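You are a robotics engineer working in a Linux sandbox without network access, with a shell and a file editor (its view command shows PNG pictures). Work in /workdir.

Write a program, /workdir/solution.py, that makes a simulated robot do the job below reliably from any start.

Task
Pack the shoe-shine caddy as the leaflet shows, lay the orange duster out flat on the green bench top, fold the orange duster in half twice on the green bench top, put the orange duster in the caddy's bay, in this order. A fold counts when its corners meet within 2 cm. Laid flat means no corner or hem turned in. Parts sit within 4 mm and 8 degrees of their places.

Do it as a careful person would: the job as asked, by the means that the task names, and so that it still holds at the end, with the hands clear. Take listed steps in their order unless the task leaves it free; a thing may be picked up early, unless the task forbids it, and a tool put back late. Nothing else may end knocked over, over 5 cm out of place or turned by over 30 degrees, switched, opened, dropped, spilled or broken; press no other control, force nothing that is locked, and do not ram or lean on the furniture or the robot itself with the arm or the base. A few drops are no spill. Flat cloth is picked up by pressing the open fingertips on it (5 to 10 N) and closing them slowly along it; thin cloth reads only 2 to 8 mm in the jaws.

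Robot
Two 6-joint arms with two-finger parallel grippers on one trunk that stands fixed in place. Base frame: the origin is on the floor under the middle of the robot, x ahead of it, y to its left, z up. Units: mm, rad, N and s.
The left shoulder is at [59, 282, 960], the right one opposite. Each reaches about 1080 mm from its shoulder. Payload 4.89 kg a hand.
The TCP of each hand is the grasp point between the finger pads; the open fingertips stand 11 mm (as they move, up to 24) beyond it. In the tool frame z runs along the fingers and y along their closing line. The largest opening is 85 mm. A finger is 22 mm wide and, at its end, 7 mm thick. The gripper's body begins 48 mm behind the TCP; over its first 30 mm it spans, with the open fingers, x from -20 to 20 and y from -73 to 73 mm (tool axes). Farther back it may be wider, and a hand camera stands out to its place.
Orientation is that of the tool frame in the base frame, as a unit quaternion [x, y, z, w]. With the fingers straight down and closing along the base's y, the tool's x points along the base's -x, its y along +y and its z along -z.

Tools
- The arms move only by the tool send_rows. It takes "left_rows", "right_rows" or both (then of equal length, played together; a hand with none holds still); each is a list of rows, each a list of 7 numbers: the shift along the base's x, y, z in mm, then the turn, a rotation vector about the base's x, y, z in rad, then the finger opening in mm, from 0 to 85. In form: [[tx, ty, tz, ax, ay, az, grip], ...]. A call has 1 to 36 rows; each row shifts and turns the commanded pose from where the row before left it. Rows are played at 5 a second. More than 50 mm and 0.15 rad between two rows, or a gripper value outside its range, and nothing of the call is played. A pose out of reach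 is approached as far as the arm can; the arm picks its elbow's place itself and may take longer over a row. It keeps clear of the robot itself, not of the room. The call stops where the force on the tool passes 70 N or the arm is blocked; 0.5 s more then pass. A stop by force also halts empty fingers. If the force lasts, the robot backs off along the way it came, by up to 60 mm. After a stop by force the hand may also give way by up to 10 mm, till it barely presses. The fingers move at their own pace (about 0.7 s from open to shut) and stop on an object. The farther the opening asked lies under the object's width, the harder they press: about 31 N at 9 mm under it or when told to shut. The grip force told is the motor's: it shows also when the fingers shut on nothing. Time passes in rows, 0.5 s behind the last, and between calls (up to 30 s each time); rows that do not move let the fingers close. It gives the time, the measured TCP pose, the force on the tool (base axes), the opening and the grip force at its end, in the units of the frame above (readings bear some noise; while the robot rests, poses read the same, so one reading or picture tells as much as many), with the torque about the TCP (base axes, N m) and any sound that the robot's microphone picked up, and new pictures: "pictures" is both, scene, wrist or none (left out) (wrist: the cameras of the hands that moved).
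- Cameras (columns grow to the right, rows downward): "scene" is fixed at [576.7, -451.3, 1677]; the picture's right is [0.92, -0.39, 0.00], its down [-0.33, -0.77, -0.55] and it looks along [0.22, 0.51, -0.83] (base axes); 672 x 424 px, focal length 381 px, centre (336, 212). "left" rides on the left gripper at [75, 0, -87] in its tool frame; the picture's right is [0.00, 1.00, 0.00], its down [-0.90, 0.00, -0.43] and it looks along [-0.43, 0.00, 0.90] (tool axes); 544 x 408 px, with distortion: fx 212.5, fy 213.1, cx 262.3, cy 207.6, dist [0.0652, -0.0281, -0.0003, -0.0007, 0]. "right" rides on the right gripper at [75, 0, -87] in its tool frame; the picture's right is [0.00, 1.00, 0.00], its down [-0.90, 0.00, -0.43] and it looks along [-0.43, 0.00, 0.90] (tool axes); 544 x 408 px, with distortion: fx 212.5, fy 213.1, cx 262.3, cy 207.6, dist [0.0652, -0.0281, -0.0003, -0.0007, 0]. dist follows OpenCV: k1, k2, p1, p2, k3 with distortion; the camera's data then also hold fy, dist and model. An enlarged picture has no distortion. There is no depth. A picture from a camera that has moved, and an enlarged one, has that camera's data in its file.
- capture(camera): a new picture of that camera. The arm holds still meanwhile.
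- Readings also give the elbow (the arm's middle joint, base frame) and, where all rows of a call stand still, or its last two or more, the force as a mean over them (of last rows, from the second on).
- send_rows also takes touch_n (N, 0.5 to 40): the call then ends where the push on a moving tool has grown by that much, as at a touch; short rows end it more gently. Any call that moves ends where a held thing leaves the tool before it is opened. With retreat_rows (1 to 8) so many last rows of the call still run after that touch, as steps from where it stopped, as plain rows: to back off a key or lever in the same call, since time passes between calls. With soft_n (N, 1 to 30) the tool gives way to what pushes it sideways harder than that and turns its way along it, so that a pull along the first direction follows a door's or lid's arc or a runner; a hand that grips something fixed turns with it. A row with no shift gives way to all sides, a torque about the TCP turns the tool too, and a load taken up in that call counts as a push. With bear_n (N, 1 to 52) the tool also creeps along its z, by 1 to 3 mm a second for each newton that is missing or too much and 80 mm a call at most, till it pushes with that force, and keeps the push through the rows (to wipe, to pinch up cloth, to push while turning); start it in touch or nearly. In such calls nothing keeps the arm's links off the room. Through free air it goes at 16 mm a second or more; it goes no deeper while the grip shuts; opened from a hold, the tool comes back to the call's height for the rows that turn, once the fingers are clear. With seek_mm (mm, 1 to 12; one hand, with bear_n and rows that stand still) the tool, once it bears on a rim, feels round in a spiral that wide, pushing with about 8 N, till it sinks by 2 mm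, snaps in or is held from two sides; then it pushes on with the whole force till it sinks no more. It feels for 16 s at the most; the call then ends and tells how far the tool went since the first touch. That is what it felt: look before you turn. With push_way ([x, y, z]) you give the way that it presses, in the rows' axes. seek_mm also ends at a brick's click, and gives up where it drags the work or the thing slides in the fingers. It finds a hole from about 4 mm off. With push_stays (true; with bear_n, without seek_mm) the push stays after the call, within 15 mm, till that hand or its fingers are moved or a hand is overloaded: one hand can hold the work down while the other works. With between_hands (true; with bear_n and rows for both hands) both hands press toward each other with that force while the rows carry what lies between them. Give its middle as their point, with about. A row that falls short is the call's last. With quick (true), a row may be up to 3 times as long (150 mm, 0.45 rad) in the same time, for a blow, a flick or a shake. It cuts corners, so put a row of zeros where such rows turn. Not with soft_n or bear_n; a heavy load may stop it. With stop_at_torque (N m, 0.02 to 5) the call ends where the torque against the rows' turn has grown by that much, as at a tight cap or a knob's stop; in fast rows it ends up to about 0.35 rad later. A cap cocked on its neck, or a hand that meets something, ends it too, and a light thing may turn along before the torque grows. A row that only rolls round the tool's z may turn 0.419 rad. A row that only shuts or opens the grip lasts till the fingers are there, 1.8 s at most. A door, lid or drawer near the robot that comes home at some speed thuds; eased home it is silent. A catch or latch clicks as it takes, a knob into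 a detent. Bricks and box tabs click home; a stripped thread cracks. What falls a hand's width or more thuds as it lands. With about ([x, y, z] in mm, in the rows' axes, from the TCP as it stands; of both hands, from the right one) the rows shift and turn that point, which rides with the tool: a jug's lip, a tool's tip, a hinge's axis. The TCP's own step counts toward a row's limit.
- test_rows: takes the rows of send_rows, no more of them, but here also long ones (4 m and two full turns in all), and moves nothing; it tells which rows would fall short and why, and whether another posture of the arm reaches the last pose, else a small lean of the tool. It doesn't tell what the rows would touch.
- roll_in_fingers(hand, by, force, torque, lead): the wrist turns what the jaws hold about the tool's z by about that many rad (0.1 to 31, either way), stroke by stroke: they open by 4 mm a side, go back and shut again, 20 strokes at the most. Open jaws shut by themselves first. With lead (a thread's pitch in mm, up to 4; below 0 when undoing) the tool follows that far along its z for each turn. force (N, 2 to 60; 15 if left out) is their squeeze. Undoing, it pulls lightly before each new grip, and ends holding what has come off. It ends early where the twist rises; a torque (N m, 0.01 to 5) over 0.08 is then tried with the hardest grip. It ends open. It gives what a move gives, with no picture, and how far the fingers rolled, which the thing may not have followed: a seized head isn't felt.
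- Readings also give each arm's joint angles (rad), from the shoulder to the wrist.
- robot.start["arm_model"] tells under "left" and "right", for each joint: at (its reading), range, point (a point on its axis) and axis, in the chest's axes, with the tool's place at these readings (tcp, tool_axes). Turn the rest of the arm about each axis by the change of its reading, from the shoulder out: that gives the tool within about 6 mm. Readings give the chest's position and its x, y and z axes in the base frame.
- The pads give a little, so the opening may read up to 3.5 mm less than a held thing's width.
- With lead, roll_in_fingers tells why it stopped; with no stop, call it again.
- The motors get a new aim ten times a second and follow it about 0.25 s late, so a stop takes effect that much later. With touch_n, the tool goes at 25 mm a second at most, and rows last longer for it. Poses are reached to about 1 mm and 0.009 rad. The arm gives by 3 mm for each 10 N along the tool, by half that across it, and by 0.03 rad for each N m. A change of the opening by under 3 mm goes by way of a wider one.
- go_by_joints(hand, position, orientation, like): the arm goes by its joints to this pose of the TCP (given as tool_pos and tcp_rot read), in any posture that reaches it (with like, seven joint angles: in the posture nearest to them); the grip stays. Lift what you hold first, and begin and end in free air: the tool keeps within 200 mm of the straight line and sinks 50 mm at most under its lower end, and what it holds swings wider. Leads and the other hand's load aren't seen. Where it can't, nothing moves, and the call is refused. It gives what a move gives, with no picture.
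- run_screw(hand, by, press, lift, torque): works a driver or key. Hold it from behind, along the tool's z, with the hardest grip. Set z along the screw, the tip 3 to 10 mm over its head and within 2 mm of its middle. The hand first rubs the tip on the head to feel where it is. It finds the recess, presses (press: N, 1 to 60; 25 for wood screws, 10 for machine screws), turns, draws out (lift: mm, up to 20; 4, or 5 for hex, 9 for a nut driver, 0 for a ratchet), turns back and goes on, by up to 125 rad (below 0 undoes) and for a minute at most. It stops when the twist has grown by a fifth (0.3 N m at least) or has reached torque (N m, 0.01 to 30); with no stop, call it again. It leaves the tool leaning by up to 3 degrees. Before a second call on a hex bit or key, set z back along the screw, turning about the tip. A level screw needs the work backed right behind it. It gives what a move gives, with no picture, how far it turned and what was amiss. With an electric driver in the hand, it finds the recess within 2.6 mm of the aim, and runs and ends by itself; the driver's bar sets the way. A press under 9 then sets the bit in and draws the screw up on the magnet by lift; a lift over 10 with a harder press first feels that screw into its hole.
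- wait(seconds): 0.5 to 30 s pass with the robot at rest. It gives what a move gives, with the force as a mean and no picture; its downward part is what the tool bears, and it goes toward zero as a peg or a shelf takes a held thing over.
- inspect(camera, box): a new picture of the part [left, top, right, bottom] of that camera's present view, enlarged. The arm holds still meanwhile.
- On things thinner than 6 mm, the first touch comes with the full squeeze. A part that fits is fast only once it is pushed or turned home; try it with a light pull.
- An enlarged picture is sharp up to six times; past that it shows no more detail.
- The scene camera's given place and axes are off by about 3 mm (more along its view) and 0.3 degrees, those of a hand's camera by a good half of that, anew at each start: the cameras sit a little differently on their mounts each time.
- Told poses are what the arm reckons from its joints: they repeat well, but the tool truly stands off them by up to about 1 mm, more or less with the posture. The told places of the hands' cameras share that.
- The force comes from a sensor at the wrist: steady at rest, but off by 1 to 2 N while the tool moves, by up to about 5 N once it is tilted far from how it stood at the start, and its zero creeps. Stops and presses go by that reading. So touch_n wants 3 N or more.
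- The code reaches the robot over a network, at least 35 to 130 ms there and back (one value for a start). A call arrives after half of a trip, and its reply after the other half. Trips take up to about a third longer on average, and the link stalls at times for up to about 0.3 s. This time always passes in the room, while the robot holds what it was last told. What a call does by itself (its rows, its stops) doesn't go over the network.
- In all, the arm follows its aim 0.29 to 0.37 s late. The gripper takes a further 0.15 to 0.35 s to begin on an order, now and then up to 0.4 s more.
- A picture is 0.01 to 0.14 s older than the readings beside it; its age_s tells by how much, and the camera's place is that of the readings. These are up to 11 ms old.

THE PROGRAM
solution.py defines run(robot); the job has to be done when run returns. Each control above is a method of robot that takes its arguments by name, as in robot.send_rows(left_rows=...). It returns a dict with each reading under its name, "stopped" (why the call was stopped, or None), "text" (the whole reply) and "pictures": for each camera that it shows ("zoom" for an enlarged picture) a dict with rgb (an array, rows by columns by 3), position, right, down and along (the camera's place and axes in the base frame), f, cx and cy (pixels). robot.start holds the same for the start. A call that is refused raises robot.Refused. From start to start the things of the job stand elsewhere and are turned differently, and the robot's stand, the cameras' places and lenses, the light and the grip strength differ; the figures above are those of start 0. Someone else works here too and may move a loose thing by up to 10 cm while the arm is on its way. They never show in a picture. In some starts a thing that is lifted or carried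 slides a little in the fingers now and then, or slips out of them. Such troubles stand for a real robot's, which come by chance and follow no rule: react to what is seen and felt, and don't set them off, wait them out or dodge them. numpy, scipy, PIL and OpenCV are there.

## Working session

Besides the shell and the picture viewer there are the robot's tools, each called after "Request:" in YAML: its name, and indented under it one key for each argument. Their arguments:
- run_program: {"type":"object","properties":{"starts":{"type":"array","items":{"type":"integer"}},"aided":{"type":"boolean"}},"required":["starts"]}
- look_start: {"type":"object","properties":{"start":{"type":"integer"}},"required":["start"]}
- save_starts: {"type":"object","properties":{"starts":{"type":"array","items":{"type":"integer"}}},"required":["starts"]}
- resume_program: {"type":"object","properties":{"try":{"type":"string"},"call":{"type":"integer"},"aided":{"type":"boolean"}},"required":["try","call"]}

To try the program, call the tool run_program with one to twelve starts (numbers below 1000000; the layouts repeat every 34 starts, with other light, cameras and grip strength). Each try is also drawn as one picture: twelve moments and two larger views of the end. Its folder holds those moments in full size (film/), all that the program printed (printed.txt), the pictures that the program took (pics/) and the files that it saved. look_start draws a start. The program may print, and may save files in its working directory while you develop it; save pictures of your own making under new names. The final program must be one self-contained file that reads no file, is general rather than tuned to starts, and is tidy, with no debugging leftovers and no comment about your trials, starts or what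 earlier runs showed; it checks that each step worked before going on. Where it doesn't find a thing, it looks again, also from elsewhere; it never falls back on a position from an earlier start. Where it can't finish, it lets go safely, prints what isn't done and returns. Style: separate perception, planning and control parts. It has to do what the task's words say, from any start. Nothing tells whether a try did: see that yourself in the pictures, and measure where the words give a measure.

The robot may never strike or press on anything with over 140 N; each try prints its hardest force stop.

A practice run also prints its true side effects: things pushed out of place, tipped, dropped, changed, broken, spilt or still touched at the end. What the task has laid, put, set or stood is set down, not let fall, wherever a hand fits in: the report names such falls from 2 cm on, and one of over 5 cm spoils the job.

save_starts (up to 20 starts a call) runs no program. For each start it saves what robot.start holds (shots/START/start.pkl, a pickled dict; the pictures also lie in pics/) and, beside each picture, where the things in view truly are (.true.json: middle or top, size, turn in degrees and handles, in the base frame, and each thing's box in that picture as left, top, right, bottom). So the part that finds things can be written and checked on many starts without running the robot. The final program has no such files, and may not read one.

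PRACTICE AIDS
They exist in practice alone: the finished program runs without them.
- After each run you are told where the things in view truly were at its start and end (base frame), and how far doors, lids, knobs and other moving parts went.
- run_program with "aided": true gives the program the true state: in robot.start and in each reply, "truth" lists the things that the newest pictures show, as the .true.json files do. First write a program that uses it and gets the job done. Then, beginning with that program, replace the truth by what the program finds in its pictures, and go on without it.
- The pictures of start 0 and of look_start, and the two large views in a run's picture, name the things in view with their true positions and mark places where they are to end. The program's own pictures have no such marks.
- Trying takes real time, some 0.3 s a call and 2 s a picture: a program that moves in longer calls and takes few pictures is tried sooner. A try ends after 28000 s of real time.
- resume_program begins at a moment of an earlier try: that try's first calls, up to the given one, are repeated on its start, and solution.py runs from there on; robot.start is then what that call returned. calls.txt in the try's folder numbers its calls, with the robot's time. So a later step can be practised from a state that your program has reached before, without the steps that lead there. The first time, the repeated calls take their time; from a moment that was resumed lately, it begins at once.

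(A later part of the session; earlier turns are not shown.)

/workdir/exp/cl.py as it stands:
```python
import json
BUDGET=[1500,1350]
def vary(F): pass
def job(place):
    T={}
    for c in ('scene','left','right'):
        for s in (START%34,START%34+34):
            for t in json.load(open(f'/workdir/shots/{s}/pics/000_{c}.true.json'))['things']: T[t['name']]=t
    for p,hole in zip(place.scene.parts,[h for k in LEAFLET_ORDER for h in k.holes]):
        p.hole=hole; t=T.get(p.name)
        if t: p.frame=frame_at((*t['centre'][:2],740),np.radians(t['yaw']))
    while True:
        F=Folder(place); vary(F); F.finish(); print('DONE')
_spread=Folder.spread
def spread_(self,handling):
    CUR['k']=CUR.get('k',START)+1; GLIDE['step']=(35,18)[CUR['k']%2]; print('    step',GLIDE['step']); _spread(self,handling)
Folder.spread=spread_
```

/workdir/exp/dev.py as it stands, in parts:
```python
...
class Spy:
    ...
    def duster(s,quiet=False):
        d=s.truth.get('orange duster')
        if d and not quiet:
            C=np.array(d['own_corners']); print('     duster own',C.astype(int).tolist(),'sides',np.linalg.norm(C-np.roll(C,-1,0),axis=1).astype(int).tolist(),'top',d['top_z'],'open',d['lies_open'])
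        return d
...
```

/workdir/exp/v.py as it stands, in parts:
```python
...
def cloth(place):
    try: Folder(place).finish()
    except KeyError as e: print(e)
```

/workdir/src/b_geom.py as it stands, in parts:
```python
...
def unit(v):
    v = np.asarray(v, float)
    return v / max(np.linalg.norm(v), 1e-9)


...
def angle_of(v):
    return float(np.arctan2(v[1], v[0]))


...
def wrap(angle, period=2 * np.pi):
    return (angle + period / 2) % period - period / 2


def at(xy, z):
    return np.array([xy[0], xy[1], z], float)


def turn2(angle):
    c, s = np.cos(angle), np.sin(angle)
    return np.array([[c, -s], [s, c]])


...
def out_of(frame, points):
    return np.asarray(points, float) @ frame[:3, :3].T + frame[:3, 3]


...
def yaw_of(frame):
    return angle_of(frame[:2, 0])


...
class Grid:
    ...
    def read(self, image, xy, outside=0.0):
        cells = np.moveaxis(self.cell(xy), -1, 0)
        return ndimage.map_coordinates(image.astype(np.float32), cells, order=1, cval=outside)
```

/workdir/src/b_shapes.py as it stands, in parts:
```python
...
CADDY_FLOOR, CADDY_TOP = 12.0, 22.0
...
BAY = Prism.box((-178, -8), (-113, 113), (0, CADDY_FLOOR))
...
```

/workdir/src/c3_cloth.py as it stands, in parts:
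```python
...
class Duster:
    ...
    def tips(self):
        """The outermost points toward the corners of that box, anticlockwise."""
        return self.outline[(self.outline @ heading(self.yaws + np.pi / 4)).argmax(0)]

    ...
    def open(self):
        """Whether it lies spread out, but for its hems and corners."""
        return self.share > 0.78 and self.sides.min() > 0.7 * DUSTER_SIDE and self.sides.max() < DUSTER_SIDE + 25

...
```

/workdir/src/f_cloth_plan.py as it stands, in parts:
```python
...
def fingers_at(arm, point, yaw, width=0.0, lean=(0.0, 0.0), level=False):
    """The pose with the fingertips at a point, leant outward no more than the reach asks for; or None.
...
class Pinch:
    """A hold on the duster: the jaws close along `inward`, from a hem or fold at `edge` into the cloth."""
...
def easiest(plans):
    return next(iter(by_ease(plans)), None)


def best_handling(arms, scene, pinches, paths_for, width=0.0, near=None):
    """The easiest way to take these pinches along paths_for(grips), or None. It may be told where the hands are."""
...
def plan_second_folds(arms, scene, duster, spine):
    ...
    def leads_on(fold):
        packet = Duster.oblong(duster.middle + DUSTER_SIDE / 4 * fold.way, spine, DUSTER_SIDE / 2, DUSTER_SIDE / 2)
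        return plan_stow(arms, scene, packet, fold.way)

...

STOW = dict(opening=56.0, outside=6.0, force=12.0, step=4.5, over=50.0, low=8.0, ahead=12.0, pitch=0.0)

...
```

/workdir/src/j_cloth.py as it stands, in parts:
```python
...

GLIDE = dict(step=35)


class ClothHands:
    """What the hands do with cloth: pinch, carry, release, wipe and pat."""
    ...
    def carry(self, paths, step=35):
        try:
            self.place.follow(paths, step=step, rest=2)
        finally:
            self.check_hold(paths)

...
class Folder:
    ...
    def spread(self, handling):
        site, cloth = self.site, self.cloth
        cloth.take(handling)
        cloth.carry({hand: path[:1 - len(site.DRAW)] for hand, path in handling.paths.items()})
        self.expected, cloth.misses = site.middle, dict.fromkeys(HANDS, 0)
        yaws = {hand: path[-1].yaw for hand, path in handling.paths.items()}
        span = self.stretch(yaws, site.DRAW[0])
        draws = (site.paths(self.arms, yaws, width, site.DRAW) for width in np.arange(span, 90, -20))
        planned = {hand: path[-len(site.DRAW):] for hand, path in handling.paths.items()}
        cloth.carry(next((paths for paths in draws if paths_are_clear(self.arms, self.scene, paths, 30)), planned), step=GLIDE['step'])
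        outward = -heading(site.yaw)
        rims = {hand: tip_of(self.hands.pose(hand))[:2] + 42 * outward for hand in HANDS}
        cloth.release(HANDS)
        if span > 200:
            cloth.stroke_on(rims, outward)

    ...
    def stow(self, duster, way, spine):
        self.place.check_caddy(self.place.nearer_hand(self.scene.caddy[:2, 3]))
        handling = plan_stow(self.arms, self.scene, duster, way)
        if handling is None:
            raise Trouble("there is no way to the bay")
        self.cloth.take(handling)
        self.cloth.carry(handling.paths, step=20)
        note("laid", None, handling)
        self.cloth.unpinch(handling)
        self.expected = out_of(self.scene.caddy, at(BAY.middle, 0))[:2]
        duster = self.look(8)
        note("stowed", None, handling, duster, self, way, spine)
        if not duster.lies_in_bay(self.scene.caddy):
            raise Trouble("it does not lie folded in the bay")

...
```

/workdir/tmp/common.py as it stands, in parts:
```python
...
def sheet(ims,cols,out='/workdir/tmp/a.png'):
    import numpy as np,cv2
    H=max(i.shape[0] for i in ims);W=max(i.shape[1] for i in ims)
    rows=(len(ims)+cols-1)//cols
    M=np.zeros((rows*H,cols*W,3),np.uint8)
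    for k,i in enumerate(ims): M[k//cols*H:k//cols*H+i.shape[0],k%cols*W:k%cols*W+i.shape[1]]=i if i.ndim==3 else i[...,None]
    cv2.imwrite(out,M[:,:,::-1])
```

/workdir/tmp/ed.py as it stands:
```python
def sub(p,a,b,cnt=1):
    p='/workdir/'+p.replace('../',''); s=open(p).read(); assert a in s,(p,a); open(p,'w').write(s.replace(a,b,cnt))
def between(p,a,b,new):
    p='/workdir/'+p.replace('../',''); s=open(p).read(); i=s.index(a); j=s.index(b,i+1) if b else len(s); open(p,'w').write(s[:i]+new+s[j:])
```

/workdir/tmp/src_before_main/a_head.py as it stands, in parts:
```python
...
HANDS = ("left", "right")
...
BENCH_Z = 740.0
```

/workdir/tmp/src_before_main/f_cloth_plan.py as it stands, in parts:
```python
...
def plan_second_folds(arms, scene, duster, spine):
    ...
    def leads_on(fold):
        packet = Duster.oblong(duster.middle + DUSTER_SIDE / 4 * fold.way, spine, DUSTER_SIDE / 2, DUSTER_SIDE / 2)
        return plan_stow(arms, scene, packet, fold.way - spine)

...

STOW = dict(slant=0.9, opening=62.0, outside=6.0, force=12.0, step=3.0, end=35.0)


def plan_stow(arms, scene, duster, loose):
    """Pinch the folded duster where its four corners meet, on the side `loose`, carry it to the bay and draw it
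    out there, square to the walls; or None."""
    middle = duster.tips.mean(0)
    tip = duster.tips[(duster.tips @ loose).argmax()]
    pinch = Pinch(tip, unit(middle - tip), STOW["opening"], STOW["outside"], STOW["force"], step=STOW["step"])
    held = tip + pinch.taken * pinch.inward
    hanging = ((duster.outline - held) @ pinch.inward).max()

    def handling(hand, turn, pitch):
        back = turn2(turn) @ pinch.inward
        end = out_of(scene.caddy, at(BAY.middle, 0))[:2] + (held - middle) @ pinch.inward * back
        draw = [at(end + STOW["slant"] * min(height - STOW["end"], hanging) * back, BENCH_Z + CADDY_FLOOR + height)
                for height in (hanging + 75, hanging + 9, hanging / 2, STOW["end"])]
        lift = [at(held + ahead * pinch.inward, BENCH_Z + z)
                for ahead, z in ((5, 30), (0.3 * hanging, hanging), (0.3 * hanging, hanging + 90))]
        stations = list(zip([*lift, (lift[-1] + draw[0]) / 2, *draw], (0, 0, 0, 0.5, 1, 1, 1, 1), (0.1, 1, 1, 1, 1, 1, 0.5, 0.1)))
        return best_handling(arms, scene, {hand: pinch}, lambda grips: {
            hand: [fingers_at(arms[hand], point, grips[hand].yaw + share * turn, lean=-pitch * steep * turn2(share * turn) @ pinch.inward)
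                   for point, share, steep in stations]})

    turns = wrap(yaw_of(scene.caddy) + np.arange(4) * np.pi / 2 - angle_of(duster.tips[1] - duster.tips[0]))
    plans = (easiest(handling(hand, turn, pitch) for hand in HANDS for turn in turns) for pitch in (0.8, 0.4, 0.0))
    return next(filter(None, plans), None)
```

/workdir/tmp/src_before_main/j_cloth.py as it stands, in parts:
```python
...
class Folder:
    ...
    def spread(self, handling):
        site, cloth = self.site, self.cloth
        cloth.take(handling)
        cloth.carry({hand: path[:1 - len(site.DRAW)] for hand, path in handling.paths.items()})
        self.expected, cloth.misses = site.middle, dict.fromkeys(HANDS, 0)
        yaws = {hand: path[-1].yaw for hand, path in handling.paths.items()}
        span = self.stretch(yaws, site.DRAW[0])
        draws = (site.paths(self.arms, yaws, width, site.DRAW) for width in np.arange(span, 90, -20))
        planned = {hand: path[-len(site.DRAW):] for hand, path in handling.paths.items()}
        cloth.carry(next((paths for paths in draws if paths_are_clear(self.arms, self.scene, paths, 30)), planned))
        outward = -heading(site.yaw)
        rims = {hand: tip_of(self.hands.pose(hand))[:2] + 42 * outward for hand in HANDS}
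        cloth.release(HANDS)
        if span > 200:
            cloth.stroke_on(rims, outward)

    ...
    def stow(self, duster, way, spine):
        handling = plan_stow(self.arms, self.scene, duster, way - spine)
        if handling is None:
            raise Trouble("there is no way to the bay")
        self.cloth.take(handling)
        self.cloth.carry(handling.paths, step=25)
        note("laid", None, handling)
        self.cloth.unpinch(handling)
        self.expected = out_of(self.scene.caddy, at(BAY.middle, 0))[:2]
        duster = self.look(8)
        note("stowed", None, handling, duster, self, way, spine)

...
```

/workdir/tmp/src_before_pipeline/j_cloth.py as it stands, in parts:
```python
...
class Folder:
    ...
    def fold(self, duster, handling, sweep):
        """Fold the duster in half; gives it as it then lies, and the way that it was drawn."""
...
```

```bash
cd /workdir; cat exp/dev.py exp/rs.py tmp/cs.sh tmp/sv.py tmp/sh.py tmp/site2.py tmp/common.py; ls runs | tail -15; cat src/c1_see.py
```

```text
# ---------------- dev helpers ----------------
import time, pickle, os
START=int(os.getcwd().split("start")[-1]) if "start" in os.getcwd() else 0
class Spy:
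    """wraps the robot: logs calls, keeps truth and pictures"""
    def __init__(s,robot,verbose=True):
        s._r=robot; s.start=robot.start; s.Refused=robot.Refused; s.n=0; s.t0=time.time(); s.log=[]; s.hist=[]; s.verbose=verbose
        s.truth={t['name']:t for t in robot.start.get('truth',[])}; s.last=robot.start
    def __getattr__(s,name):
        f=getattr(s._r,name)
        def call(**k):
            r=f(**k); s.n+=1
            if 'left_tool_pos' in r: s.last=r
            s.hist.append((s.n,name,k,{a:b for a,b in r.items() if a!='pictures'}))
            s.truth.update({t['name']:t for t in r.get('truth',[])})
            for c,p in (r.get('pictures') or {}).items(): s.log.append((s.n,c,p,r.get('truth')))
            known=('left_','right_','clock','chest','left joints allow','right joints allow')
            extra=[l for l in r['text'].split('\n') if not l.startswith(known) and 'of its own' not in l and l.strip()]
            extra=[l for l in extra if 'changed by as much' not in l and 'stops so far' not in l and 'hardest press' not in l]
            if extra and s.verbose and name not in('capture','inspect'): print('      call',s.n,name,'|'.join(extra)[:75])
            return r
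        return call
    def save(s): pickle.dump(s.log,open('log.pkl','wb')); pickle.dump(s.hist,open('hist.pkl','wb'))
    def show(s,tag,*hs):
        l=s.last; print(f"[{s.n} t={l['clock']} real={time.time()-s.t0:.0f}]",tag,*[f"{h[0].upper()} {l[h+'_tool_pos']} F{l[h+'_force']} w{l[h+'_gripper_width']} gf{l[h+'_gripper_force']}" for h in hs])
    def duster(s,quiet=False):
        d=s.truth.get('orange duster')
        if d and not quiet:
            C=np.array(d['own_corners']); print('     duster own',C.astype(int).tolist(),'sides',np.linalg.norm(C-np.roll(C,-1,0),axis=1).astype(int).tolist(),'top',d['top_z'],'open',d['lies_open'])
        return d
_logf=open('dev.txt','a',buffering=1)
import builtins
def print(*a,**k): builtins.print(*a,**k,file=_logf)
import json
def resume(robot,name):
    global SPY,PLACE,VERB
    VERB=1; SPY=R=Spy(robot); PLACE=place=Workplace(R); sc=place.scene; T={}; note.f=1
    for c in ('scene','left','right'):
        for t in json.load(open(f'/workdir/shots/{START%34}/pics/000_{c}.true.json'))['things']: T[t['name']]=t
    b=np.array(T['green bench top']['top']); sc.bench=b[:2]-[355,695]; sc.caddy=frame_at((b[0]-135,b[1]-110,740),0)
    f=frame_at((b[0]+140,b[1]-40,740)); sc.leaflet=[(f@frame_at(turn=(0,LEAFLET_SLOPE,0)),Prism.box((0,90),(-250,250),(0,305)))]
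    S=pickle.load(open(f'/workdir/runs/{name}/seen.pkl','rb')); place.hands.mounts=S[0][3]
    F=Folder(place); F.site=next(find_sites(place.arms,sc,F.expected)); return F
def heights(): return 'z',(own()[:,2]-741).astype(int),'sides',np.linalg.norm(own()-np.roll(own(),-1,0),axis=1).astype(int)
def run(robot):
    try: experiment(robot)
    except Trouble as e: print('GAVE UP',e)
    finally: pickle.dump(SEEN,open('seen.pkl','wb')); SPY.save(); print('real',time.time()-SPY.t0)
def pop():
    L=open('/workdir/tmp/queue.txt').read().split('\n'); open('/workdir/tmp/queue.txt','w').write('\n'.join(L[1:])); print('VARIANT',L[0]); return eval(L[0])
def pic(H,h,box=(162,125,362,275)): H.sight(h,box)
#!/bin/bash
# compact cloth summary of a run
for d in /workdir/runs/$1_start${2:-*}; do echo; echo "=== ${d##*start} $(head -1 $d/dev.txt | cut -c1-18)"; sed -n '2,$p' $d/dev.txt | sed -n "${FROM:-1,\$}p" | grep -v "call \|caddy  \|laid  " | sed -E 's/^\[([0-9]+) [0-9]+ r[0-9]+\] seen /\1/; s/^\[[^]]*\] pinched //; s/ g[0-9]+//g; s/duster: //; s/; looking again//; s/    step /s/; s/it is not in the jaws/LOST/; s/, /,/g; s/ true / /; s/[0-9.]+\///; s/ \[[0-9,]+\] box/ box/; s/ top [0-9.]+//; s/( [-0-9]:[01]\.[0-9])+//; s/  +/ /g' | awk '{printf "%s|", $0} /FLAT|DONE|FOLD.*(True|False)$/ {printf "\n"}'; done
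# sv.py cols w run_start:n,n,.. ... : rectified looks at the duster with its true corners (robot at the bottom)
from common import *
exec(load_src('a','b','c'))
cols,w=int(sys.argv[1]),int(sys.argv[2]); ims=[]
for spec in sys.argv[3:]:
    r,ns=spec.split(':'); d=f'/workdir/runs/{r}'; ns=[int(x) for x in ns.split(',')]
    L={n:p for n,c,p,t in pickle.load(open(d+'/log.pkl','rb')) if c=='zoom' and n in ns}; S={x[0]:x for x in pickle.load(open(d+'/seen.pkl','rb'))}
    for n in ns:
        _,o,t,m=S[n]; v=View(L[n]); c=(o.min(0)+o.max(0))/2; R=max(np.ptp(o,axis=0).max()/2+12,90); k=2*R/w; z=float(os.environ.get('Z',742))
        u,x=np.mgrid[R:-R:-k,R:-R:-k]; P=np.dstack([c[0]+u,c[1]+x,0*u+z]); im=v.sample(v.rgb,P).copy()
        for i,q in enumerate(np.array(t['own_corners'])):
            p=v.on_plane(v.project(q[None]),z)[0]; y,x=(R-(p[0]-c[0]))/k,(R-(p[1]-c[1]))/k
            cv2.circle(im,(int(x),int(y)),2,(0,0,255),-1); cv2.putText(im,f'{i}:{q[2]-741:.0f}',(int(np.clip(x+2,0,w-40)),int(np.clip(y+12,10,w-4))),0,.4,(255,255,255))
        cv2.putText(im,f"{r[-2:]}/{n}",(w//2-25,w//2),0,.5,(0,0,0)); ims.append(im)
sheet(ims,cols)
# sh.py cols w run kinds [filter]: picture and shadow map, turned so that `way` points up
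from common import *
import rec
exec(load_src('a','b','c'))
def views(run,kind,cond='1',key='after'):
  cache={}
  for s,r in rec.load(run):
    if r['kind'] in kind and key in r and eval(cond):
        d=f'/workdir/runs/{run}_start{s}'
        if s not in cache: cache={s:({n:p for n,c,p,t in pickle.load(open(d+'/log.pkl','rb')) if c=='zoom'},{x[0]:x for x in pickle.load(open(d+'/seen.pkl','rb'))})}
        L,S=cache[s]; n,o,t,m=S[r[key]['n']]; v=View(L[n]); g=Grid(o.min(0)-20,o.max(0)+20,1.0); z={'fold1':744,'fold2':748,'stow':760}.get(r['kind'],742); rgb=v.sample(v.rgb,g.points(z))
        mask=np.zeros(g.shape,np.uint8); cv2.fillPoly(mask,[np.round(g.cell(o))[:,::-1].astype(np.int32)],1)
        yield s,r,n,v,z,Duster(o,True,partial(g.read,thin_shadows(rgb,mask>0))),np.array(t['own_corners'])
if __name__=='__main__':
  cols,w,run,kind=int(sys.argv[1]),int(sys.argv[2]),sys.argv[3],sys.argv[4].split(','); ims=[]
  for s,r,n,v,z,d,C in views(run,kind,*sys.argv[5:]):
    way=r['way']; c=d.tips.mean(0); R=np.ptp(d.outline@left_of(way))/2+10; Q=np.ptp(d.outline@way)/2+10; k=2*R/w
    u,x=np.mgrid[Q:-Q:-k,R:-R:-k]; P=c+u[...,None]*way+x[...,None]*left_of(way)
    im=v.sample(v.rgb,np.dstack([P,0*u+z])).copy(); sh=np.clip(d.shadows(P)*1000,0,255).astype(np.uint8); sh=np.dstack([sh,sh,sh*(sh<100)]).astype(np.uint8)
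    for q in C:
        y,x=(Q-(q[:2]-c)@way)/k,(R-(q[:2]-c)@left_of(way))/k
        cv2.circle(im,(int(x),int(y)),2,(0,0,255),-1); cv2.putText(im,f'{q[2]-z+5:.0f}',(int(x)+2,int(y)+12),0,.35,(255,255,255))
    cv2.putText(sh,f"{s}/{n} {r.get('width','')}",(2,len(sh)-4),0,.45,(0,255,255)); ims.append(np.vstack([im,sh]))
  sheet(ims,cols)
from s1 import *
for i in map(int,sys.argv[1:]):
    sc=scene_of(i); s=start(i); arms={h:Arm(s,h) for h in HANDS}; t0=time.time()
    near=out_of(sc.caddy,(-30,290,0))[:2]; site=next(find_sites(arms,sc,near)); out=f"{i} {(sc.bench+BENCH_SIZE/2).astype(int)} site {site.middle.astype(int)} {site.yaw} {time.time()-t0:.0f}s"; t0=time.time()
    m=plan_move(arms,sc,site,Pinch(near,np.array([1.,0]),50.0))
    out+=f" move {m and (list(m.grips)[0],(turn2(-site.yaw)@(tip_of(list(m.paths.values())[0][-1])[:2]-site.middle)).astype(int))}"
    d=rect(site.middle,site.yaw,270,270); f=plan_first_fold(arms,sc,site,d)
    if f:
        d=rect(d.middle+67*f.way,angle_of(f.way),135,270); g=next(plan_second_folds(arms,sc,d,-f.way)); d=rect(d.middle+67*g.way,angle_of(f.way),135,135); k=plan_stow(arms,sc,d,g.way); (h,p),=k.paths.items()
        out+=f" f1 {f.way} f2 {list(g.grips)} {g.way} {g.cost:.1f} stow {h} turn {p[-1].yaw-k.grips[h].yaw:.1f} {k.cost:.1f}"
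    print(out,f'{time.time()-t0:.0f}s',flush=True)
import glob,pickle,json,os,sys
def load_src(*names):
    return ''.join(open(f).read() for f in sorted(glob.glob('/workdir/src/[a-y]*.py')) if not names or os.path.basename(f)[0] in names)
def truth(i):
    T={}
    for c in ('scene','left','right'):
        for t in json.load(open(f'/workdir/shots/{i}/pics/000_{c}.true.json'))['things']: T[t['name']]=t
    return T
def start(i): return pickle.load(open(f'/workdir/shots/{i}/start.pkl','rb'))
def sheet(ims,cols,out='/workdir/tmp/a.png'):
    import numpy as np,cv2
    H=max(i.shape[0] for i in ims);W=max(i.shape[1] for i in ims)
    rows=(len(ims)+cols-1)//cols
    M=np.zeros((rows*H,cols*W,3),np.uint8)
    for k,i in enumerate(ims): M[k//cols*H:k//cols*H+i.shape[0],k%cols*W:k%cols*W+i.shape[1]]=i if i.ndim==3 else i[...,None]
    cv2.imwrite(out,M[:,:,::-1])
095_start85
096_start85
097_start85
098_start205
098_start206
098_start207
098_start209
098_start210
098_start211
098_start213
098_start215
098_start218
098_start219
098_start221
098_start222


# ======================================================================================
# Perception: colours and outlines
# ======================================================================================

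EDGE_CONTRAST = 0.035


class Sight(View):
    """A view in which each pixel is weighed against the known colours."""

    @cached_property
    def tones(self):
        """Each pixel in the measures of COLOURS."""
        rgb = cv2.GaussianBlur(self.rgb.astype(np.float32), (0, 0), 0.7)
        red, green, blue = np.moveaxis(rgb, -1, 0)
        bench = (green > 1.1 * red) & (green > 1.06 * blue) & (green > 35)
        base = np.median(rgb[bench], 0) if bench.mean() > 0.01 else np.array([100.0, 125.0, 97.0])
        logs = np.log(rgb + 8) - np.log(base + 8)
        return np.dstack([logs.mean(2), logs[..., 0] - logs[..., 1], logs[..., 2] - logs[..., 1]]
                         ).astype(np.float32)

    @cached_property
    def likeness(self):
        """For each known colour, how surely each pixel is of it, from 0 to 1."""
        odds = {name: np.exp(-0.5 * colour_misfit(self.tones, name)) for name in COLOURS}
        total = sum(odds.values()) + 1e-3
        return {name: (odd / total).astype(np.float32) for name, odd in odds.items()}


def colour_misfit(tones, name):
    """How ill tones fit a colour that shade may darken and gloss may take part of the way to cream."""
    matt = np.float32(COLOURS[name])
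    slack = 0.07 + 0.11 * np.hypot(*matt[1:])
    misfits = []
    for gloss in (0.0,) if name in ("wood", "cream", "orange") else (0.0, 0.25, 0.5):
        light, red, blue = np.moveaxis(tones - matt - gloss * (np.float32(COLOURS["cream"]) - matt), -1, 0)
        misfits.append((light / np.where(light < 0, 0.45, 0.3)) ** 2
                       + (red ** 2 + blue ** 2) / slack ** 2 + 2 * gloss)
    return np.minimum.reduce(misfits)


def colour_map(sights, points, colour):
    """How surely the points are of a colour in every sight that shows them; NaN where none does."""
    maps = [np.where(sight.shows(points), sight.sample(sight.likeness[colour], points), np.nan)
            for sight in sights]
    return np.fmin.reduce(maps)


def top_map(sights, points, colour):
    """How surely the points lie on something of a colour. Gloss only adds light, so the colour is
    judged in the sight that shows each point darkest."""
    lights = np.array([np.where(sight.shows(points), sight.sample(sight.tones[..., 0], points), np.inf)
                       for sight in sights])
    colours = np.array([colour_map([sight], points, colour) for sight in sights])
    bare = np.fmax.reduce([colour_map([sight], points, "green") for sight in sights])
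    return (1 - bare) * np.take_along_axis(colours, lights.argmin(0)[None], 0)[0]


def search_shape(shown, grid, shape, yaws, allowed=True):
    """Where a flat shape best fills a colour map and its surroundings don't: score, place, yaw."""
    reach = int((np.hypot(shape.half_length, shape.half_width) + 6 * grid.step) / grid.step)
    offsets = (np.stack(np.indices((2 * reach + 1,) * 2), -1) - reach) * grid.step
    seen, shown = np.isfinite(shown).astype(np.float32), np.nan_to_num(shown).astype(np.float32)

    def mean_over(kernel):
        kernel = (kernel / kernel.sum()).astype(np.float32)
        total, share = (cv2.filter2D(image, -1, kernel, borderType=cv2.BORDER_CONSTANT)
                        for image in (shown, seen))
        return total / np.maximum(share, 0.7)

    best = (-1.0, None, 0.0)
    for yaw in yaws:
        beyond = shape.side_distance(offsets @ turn2(yaw)) / grid.step
        score = np.where(allowed, mean_over(beyond < -0.5) - mean_over((beyond > 1) & (beyond < 5)), -1.0)
        cell = np.unravel_index(score.argmax(), score.shape)
        if score[cell] > best[0]:
            best = (float(score[cell]), grid.place(cell), yaw)
    return best


def line_points(view, frame, corners, hidden):
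    """Points along the convex outline of some corners, and its outward normals in the picture."""
    pixels = view.project(out_of(frame, corners))
    hull = cv2.convexHull(pixels.astype(np.float32), returnPoints=False)[:, 0]
    ends = np.roll(hull, -1)
    sides = pixels[ends] - pixels[hull]
    lengths = np.linalg.norm(sides, axis=1)
    run = np.r_[0, np.cumsum(lengths)]
    marks = np.arange(0.5, run[-1], max(4.0, run[-1] / 160))
    side = np.searchsorted(run, marks) - 1
    share = ((marks - run[side]) / lengths[side])[:, None]
    points = corners[hull[side]] * (1 - share) + corners[ends[side]] * share
    normals = sides[side, ::-1] * [1, -1] / lengths[side, None]
    shown = view.shows(out_of(frame, points), hidden)
    return points[shown], normals[shown]


def outline_points(view, frame, pieces, hidden, rims=()):
    """What the view should show of a thing's outlines: those of its pieces and of some flat rims."""
    lines = [line_points(view, frame, rim, hidden) for rim in rims]
    hidden = hidden.copy()
    eye = into(frame, view.origin)
    for piece in sorted(pieces, key=lambda piece: piece.distance(eye)):
        lines.append(line_points(view, frame, piece.corners, hidden))
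        view.cover(hidden, out_of(frame, piece.corners))
    return [np.vstack(column) for column in zip(*lines)]


def nearest_edges(view, places, normals, reach):
    """The pixels where the colour changes most, up to reach mm along each normal; mm a pixel; and whether
    that change is an edge's."""
    scale = np.maximum((places - view.origin) @ view.axes[2], 1.0) / view.focal[0]
    steps = np.linspace(-1, 1, 41)
    probes = steps * (reach / scale + 1.0)[:, None]
    pixels = (view.project(places)[:, None] + probes[..., None] * normals[:, None]).astype(np.float32)
    roots = cv2.GaussianBlur(np.sqrt(view.rgb.astype(np.float32) + 8), (0, 0), 0.9)
    change = np.gradient(cv2.remap(roots, pixels[..., 0], pixels[..., 1], cv2.INTER_CUBIC), axis=1)
    change = ndimage.gaussian_filter1d(change, 1.5, axis=1)
    strength = np.abs(change.mean(2)) + 3 * change.std(2)
    best = (strength * (1 - 0.5 * steps ** 2)).argmax(1)
    return pixels[np.arange(len(best)), best], scale, strength.max(1) > EDGE_CONTRAST


def fit_outlines(views, frame_for, spread, pieces, rims=(), reaches=(4.0, 2.5, 1.5, 1.5)):
    """Fit a thing's outlines to the views. frame_for(values, view) is its frame for some values,
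    which are expected within spread of zero. Gives the values and the share of outline found."""
    values, spread = np.zeros(len(spread)), np.array(spread, float)
    for reach in reaches:
        found = []
        for view in views:
            frame = frame_for(values, view)
            points, normals = outline_points(view, frame, pieces, view.hidden, rims)
            if len(points):
                found.append((view, points, normals, *nearest_edges(view, out_of(frame, points), normals, reach)))
        if sum(len(one[1]) for one in found) < 15:
            return values, 0.0

        def gaps(values):
            return np.concatenate([np.sum((view.project(out_of(frame_for(values, view), points)) - pixels)
                                          * normals, 1) * scale for view, points, normals, pixels, scale, _ in found])

        def misfits(values):
            gap = gaps(values) / (0.3 * reach)
            return np.r_[0.5 * np.sign(gap) * np.sqrt(np.log1p(gap ** 2)), values / spread]

        values = optimize.least_squares(misfits, values, x_scale=spread, max_nfev=20).x
    scales, clear = (np.concatenate([one[column] for one in found]) for column in (4, 5))
    return values, float(np.mean(clear & (np.abs(gaps(values)) < np.maximum(scales, 0.8))))
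```

```bash
cd /workdir/tmp; python3 - <<'E'
from ed import *
between('src/f_cloth_plan.py','STOW = dict(',None,'''STOW = dict(slant=0.9, opening=62.0, outside=6.0, force=12.0, step=3.0, end=35.0)


def plan_stow(arms, scene, duster, loose):
    """Pinch the folded duster where its four corners meet, on the side `loose`, carry it to the bay and draw it
    out there, square to the walls; or None."""
    middle = duster.tips.mean(0)
    tip = duster.tips[(duster.tips @ loose).argmax()]
    pinch = Pinch(tip, unit(middle - tip), STOW["opening"], STOW["outside"], STOW["force"], step=STOW["step"])
    held = tip + pinch.taken * pinch.inward
    hanging = ((duster.outline - held) @ pinch.inward).max()

    def handling(hand, turn, pitch):
        back = turn2(turn) @ pinch.inward
        end = out_of(scene.caddy, at(BAY.middle, 0))[:2] + (held - middle) @ pinch.inward * back
        draw = [at(end + STOW["slant"] * min(height - STOW["end"], hanging) * back, BENCH_Z + CADDY_FLOOR + height)
                for height in (hanging + 75, hanging + 9, hanging / 2, STOW["end"])]
        lift = [at(held + ahead * pinch.inward, BENCH_Z + z)
                for ahead, z in ((5, 30), (0.3 * hanging, hanging), (0.3 * hanging, hanging + 90))]
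        stations = list(zip([*lift, (lift[-1] + draw[0]) / 2, *draw], (0, 0, 0, 0.5, 1, 1, 1, 1), (0.1, 1, 1, 1, 1, 1, 0.5, 0.1)))
        return best_handling(arms, scene, {hand: pinch}, lambda grips: {
            hand: [fingers_at(arms[hand], point, grips[hand].yaw + share * turn, lean=-pitch * steep * turn2(share * turn) @ pinch.inward)
                   for point, share, steep in stations]})

    turns = wrap(yaw_of(scene.caddy) + np.arange(4) * np.pi / 2 - angle_of(duster.tips[1] - duster.tips[0]))
    plans = (easiest(handling(hand, turn, pitch) for hand in HANDS for turn in turns) for pitch in (0.8, 0.4, 0.0))
    return next(filter(None, plans), None)
''')
sub('src/f_cloth_plan.py','return plan_stow(arms, scene, packet, fold.way)','return plan_stow(arms, scene, packet, fold.way - spine)')
sub('src/j_cloth.py','plan_stow(self.arms, self.scene, duster, way)','plan_stow(self.arms, self.scene, duster, way - spine)')
sub('src/j_cloth.py','self.cloth.carry(handling.paths, step=20)','self.cloth.carry(handling.paths, step=25)')
sub('src/j_cloth.py','GLIDE = dict(step=35)\n\n\n','')
sub('src/j_cloth.py',", planned), step=GLIDE['step'])",", planned))")
s=open('/workdir/exp/cl.py').read(); open('/workdir/exp/cl.py','w').write(s[:s.index('_spread=')])
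E
sed -i 's/plan_stow(arms,sc,d,g.way)/plan_stow(arms,sc,d,g.way+f.way)/' site2.py
cd /workdir; ./mk.sh exp/all.py exp/cl.py; cat src/c2_things.py | sed -n 1,140p; ls runs/098_start206 runs/098_start206/pics; cat runs/098_start206/dev.txt; ls -d runs/*start83
```

```text
DUPLICATE {'job'}
built


# ======================================================================================
# Perception: the bench, the caddy, the leaflet and the parts
# ======================================================================================

@dataclass(eq=False)
class Part:
    kind: Kind
    colour: str
    frame: np.ndarray = None  # None while it is not known where the part is
    hole: tuple = None
    last: np.ndarray = None  # where it was when it was lost from sight
    relayed: bool = False
    packed: bool = False

    @property
    def name(self):
        return f"{self.colour} {self.kind.name}"

    def lose(self, near):
        self.frame, self.last = None, np.array(near[:2])


@dataclass
class Scene:
    """What is known of the things on the bench."""
    parts: list
    caddy: np.ndarray = None
    bench: np.ndarray = None  # its front right corner
    leaflet: list = field(default_factory=list)

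    @property
    def loose(self):
        return [part for part in self.parts if not part.packed]

    @property
    def packed(self):
        return [part for part in self.parts if part.packed]

    @property
    def missing(self):
        return {part for part in self.loose if part.frame is None}

    def on_bench(self, xy, margin=0.0):
        return np.all((xy > self.bench + margin) & (xy < self.bench + BENCH_SIZE - margin), -1)

    def floor_at(self, xy):
        """The height of what a thing would rest on there: the bay's floor, the block with the holes or the bench."""
        point = into(self.caddy, at(xy, 0))
        return BENCH_Z + sum(piece.high for piece in (BAY, HOLE_BLOCK) if piece.side_distance(point) < 0)

    def side_of(self, xy):
        """1 to the caddy's left, -1 to its right, 0 in line with it."""
        y = into(self.caddy, at(xy, 0))[1]
        return np.sign(y) * (abs(y) > BAY_BLOCK.half_width)

    def seat(self, part):
        """The frame of a part that sits in its hole."""
        return self.caddy @ frame_at(at(part.hole, CADDY_FLOOR), np.pi / 2)

    def frame_of(self, part):
        return self.seat(part) if part.packed else part.frame

    def is_seated(self, part, frame):
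        off = np.linalg.inv(self.seat(part)) @ frame
        askew = 0.0 if part.kind.round else abs(wrap(yaw_of(off), np.pi))
        return np.linalg.norm(out_of(off, part.kind.middle) - part.kind.middle) < 4.5 and max(tilt_of(off), askew) < 0.1

    def things(self, but=None):
        """What stands on the bench, as frames with prisms."""
        things = list(self.leaflet)
        if self.caddy is not None:
            things += [(self.caddy, piece) for piece in (HOLE_BLOCK, BAY, *BAY_WALLS)]
        for part in self.parts:
            if part is not but and self.frame_of(part) is not None:
                things += [(self.frame_of(part), piece) for piece in part.kind.bulk]
        return things

    def room(self):
        """The bench, the walls and the shelf; till the bench is found, as near as they can be."""
        if self.bench is None:
            return [(frame_at(BENCH_Z * UP), BENCH_TOP), (frame_at((FAR, -495, BENCH_Z)), WALL_SHELF)]
        return [(frame_at(at(self.bench, BENCH_Z)), piece) for piece in (BENCH_TOP, WALL_SHELF, *WALLS)]


def largest_patch(mask):
    labels, count = ndimage.label(mask)
    return labels == 1 + np.bincount(labels.ravel())[1:].argmax() if count else mask


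def green_area(sights, grid):
    """The part of the bench that the sights show, with all that stands on it."""
    maps = [colour_map([sight], grid.points(BENCH_Z), "green") for sight in sights]
    green = largest_patch(ndimage.binary_opening(np.fmax.reduce(maps) > 0.6, iterations=2))
    area = np.zeros(grid.shape, np.uint8)
    if green.any():
        cv2.fillConvexPoly(area, cv2.convexHull(np.argwhere(green)[:, ::-1].astype(np.int32)), 1)
    return area > 0


def find_bench(sights):
    """The bench's front right corner."""
    grid = Grid((100, -1000), (1500, 1100), 4.0)
    cells = np.argwhere(green_area(sights, grid))
    return grid.place(np.percentile(cells, 0.3, axis=0)) if len(cells) else None


def find_caddy(sight, scene):
    """The caddy's frame and the share of its outlines that the sight bears out."""
    grid = Grid((100, -800), (1400, 900), 5.0)
    wood, green = (colour_map([sight], grid.points(BENCH_Z + CADDY_TOP), colour) for colour in ("wood", "green"))
    whole = Prism(185, 120, 0, 0)
    score, xy, yaw = search_shape(wood - green, grid, whole, np.arange(0, np.pi, np.pi / 36), green_area([sight], grid))
    if score < 0.85:
        return None, 0.0
    frames = [frame_at(at(xy, BENCH_Z), wrap(yaw + turn)) for turn in (0, np.pi)]
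    return fit_caddy(sight, replace(scene, caddy=max(frames, key=partial(dots_shown, sight))), (12.0, 8.0, 5.0, 3.0))


def dots_shown(sight, caddy):
    """How much of the tins' and pots' holes is dark, if the caddy stands so."""
    floors = np.array([Prism.disc(7, 0, 0, hole).rim(CADDY_FLOOR) for hole in (*TIN.holes, *POT.holes)])
    return np.nansum([colour_map([sight], out_of(caddy, floors), colour) for colour in ("black", "brown", "red", "blue")])


def read_dots(sights, scene):
    """Give each part the hole whose floor bears its colour."""
    patch = np.stack(np.indices((5, 5)), -1) * 2.0 - 4.0
    for kind in LEAFLET_ORDER:
        parts = [part for part in scene.parts if part.kind is kind]
        floors = [out_of(scene.caddy, np.dstack([patch + hole, np.full((5, 5), CADDY_FLOOR)]))
                  for hole in kind.holes]
        votes = [[sum(np.nansum(colour_map([sight], floor, part.colour)) for sight in sights)
                  for floor in floors] for part in parts]
        for i, j in zip(*optimize.linear_sum_assignment(votes, maximize=True)):
            parts[i].hole = kind.holes[j]


def find_leaflet(sight, scene):
runs/098_start206:
calls.txt
dev.txt
extra.pkl
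film
film.png
hist.pkl
log.pkl
pics
printed.txt
seen.pkl
solution.py

runs/098_start206/pics:
000_left.json
000_left.png
000_right.json
000_right.png
000_scene.json
000_scene.png
004_right.json
004_right.png
006_right.json
006_right.png
010_zoom.json
010_zoom.png
013_zoom.json
013_zoom.png
015_zoom.json
015_zoom.png
GAVE UP Trouble('the caddy is lost from sight')
real 23.711219549179077
runs/090_start83
```

```bash
cd /workdir/tmp; cat ../runs/098_start206/calls.txt | cut -c1-150; cat ../runs/090_start83/dev.txt; ls ../runs/090_start83/pics; cat s1.py | head -40; python3 - <<'E'
from common import *
import cv2,numpy as np
ims=[]
for r in('098_start206','090_start83'):
    for f in sorted(glob.glob(f'/workdir/runs/{r}/pics/*.png')):
        if '000_l' in f or '000_r' in f: continue
        im=cv2.imread(f)[:,:,::-1]; im=cv2.resize(im,(400,300)).copy(); cv2.putText(im,f[-22:],(2,14),0,.45,(255,0,0)); ims.append(im)
sheet(ims[:12],4)
E
```

```text
1 2.8 s send_rows
2 5.2 s send_rows
3 5.3 s capture
4 8.4 s send_rows
5 8.6 s capture
6 11.7 s send_rows
7 16.4 s send_rows
8 16.5 s inspect
9 20.3 s send_rows
10 20.5 s inspect
11 23.7 s send_rows
12 23.8 s inspect
GAVE UP Trouble('the caddy is not to be seen')
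real 14.298069477081299
000_left.json
000_left.png
000_right.json
000_right.png
000_scene.json
000_scene.png
004_right.json
004_right.png
006_right.json
006_right.png
008_right.json
008_right.png
011_right.json
011_right.png
013_right.json
013_right.png
from common import *
import time,pl1
exec(load_src())
np.set_printoptions(precision=2,suppress=True,linewidth=200)
def scene_of(i,packed=True):
    T=pl1.true_scene(i); sc=Scene([Part(k,c,q.frame,q.hole,packed=packed) for (k,c),q in zip([(k,c) for k in LEAFLET_ORDER for c in k.colours],T.parts)],T.caddy,T.bench)
    sc.leaflet=[(f,Prism(**{k:getattr(p,k) for k in('half_length','half_width','low','high','rounding','middle')})) for f,p in T.leaflet]; return sc
def rect(c,yaw,a,b):
    r=Prism(a/2,b/2,0,0).rim(0)[:,:2]; r=np.linspace(r,np.roll(r,-1,0),200,endpoint=False).transpose(1,0,2).reshape(-1,2); return Duster(c+r@turn2(yaw).T,True)
if __name__=='__main__':
  for i in map(int,sys.argv[1:]):
    sc=scene_of(i); s=start(i); arms={h:Arm(s,h) for h in HANDS}; t0=time.time()
    d={**truth(i),**truth(i+34)}['orange duster']; site=next(find_sites(arms,sc,np.array(d['centre'][:2])),None); t1=time.time()
    out=f"{i} {(sc.bench+BENCH_SIZE/2).astype(int)} site {site.middle-sc.caddy[:2,3]} {site.yaw}"
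    h=plan_fold(arms,sc,rect(site.middle,site.yaw,270,270),0)
    if h:
        w=h.pinches['left'].inward; out+=f" f1 way {w} cost {h.cost:.1f}"; c=site.middle+w*67
        h=plan_fold(arms,sc,rect(c,angle_of(w),138,270),1)
    if h:
        (hand,p),=h.pinches.items(); out+=f" f2 {hand} {p.inward} {h.cost:.1f}"; c=c+p.inward*67
        h=plan_stow(arms,sc,rect(c,angle_of(w),138,138),-p.inward)
    if h: out+=f" stow {list(h.grips)} {h.cost:.1f}"
    print(out,f'{t1-t0:.0f}s {time.time()-t1:.0f}s',flush=True)
```

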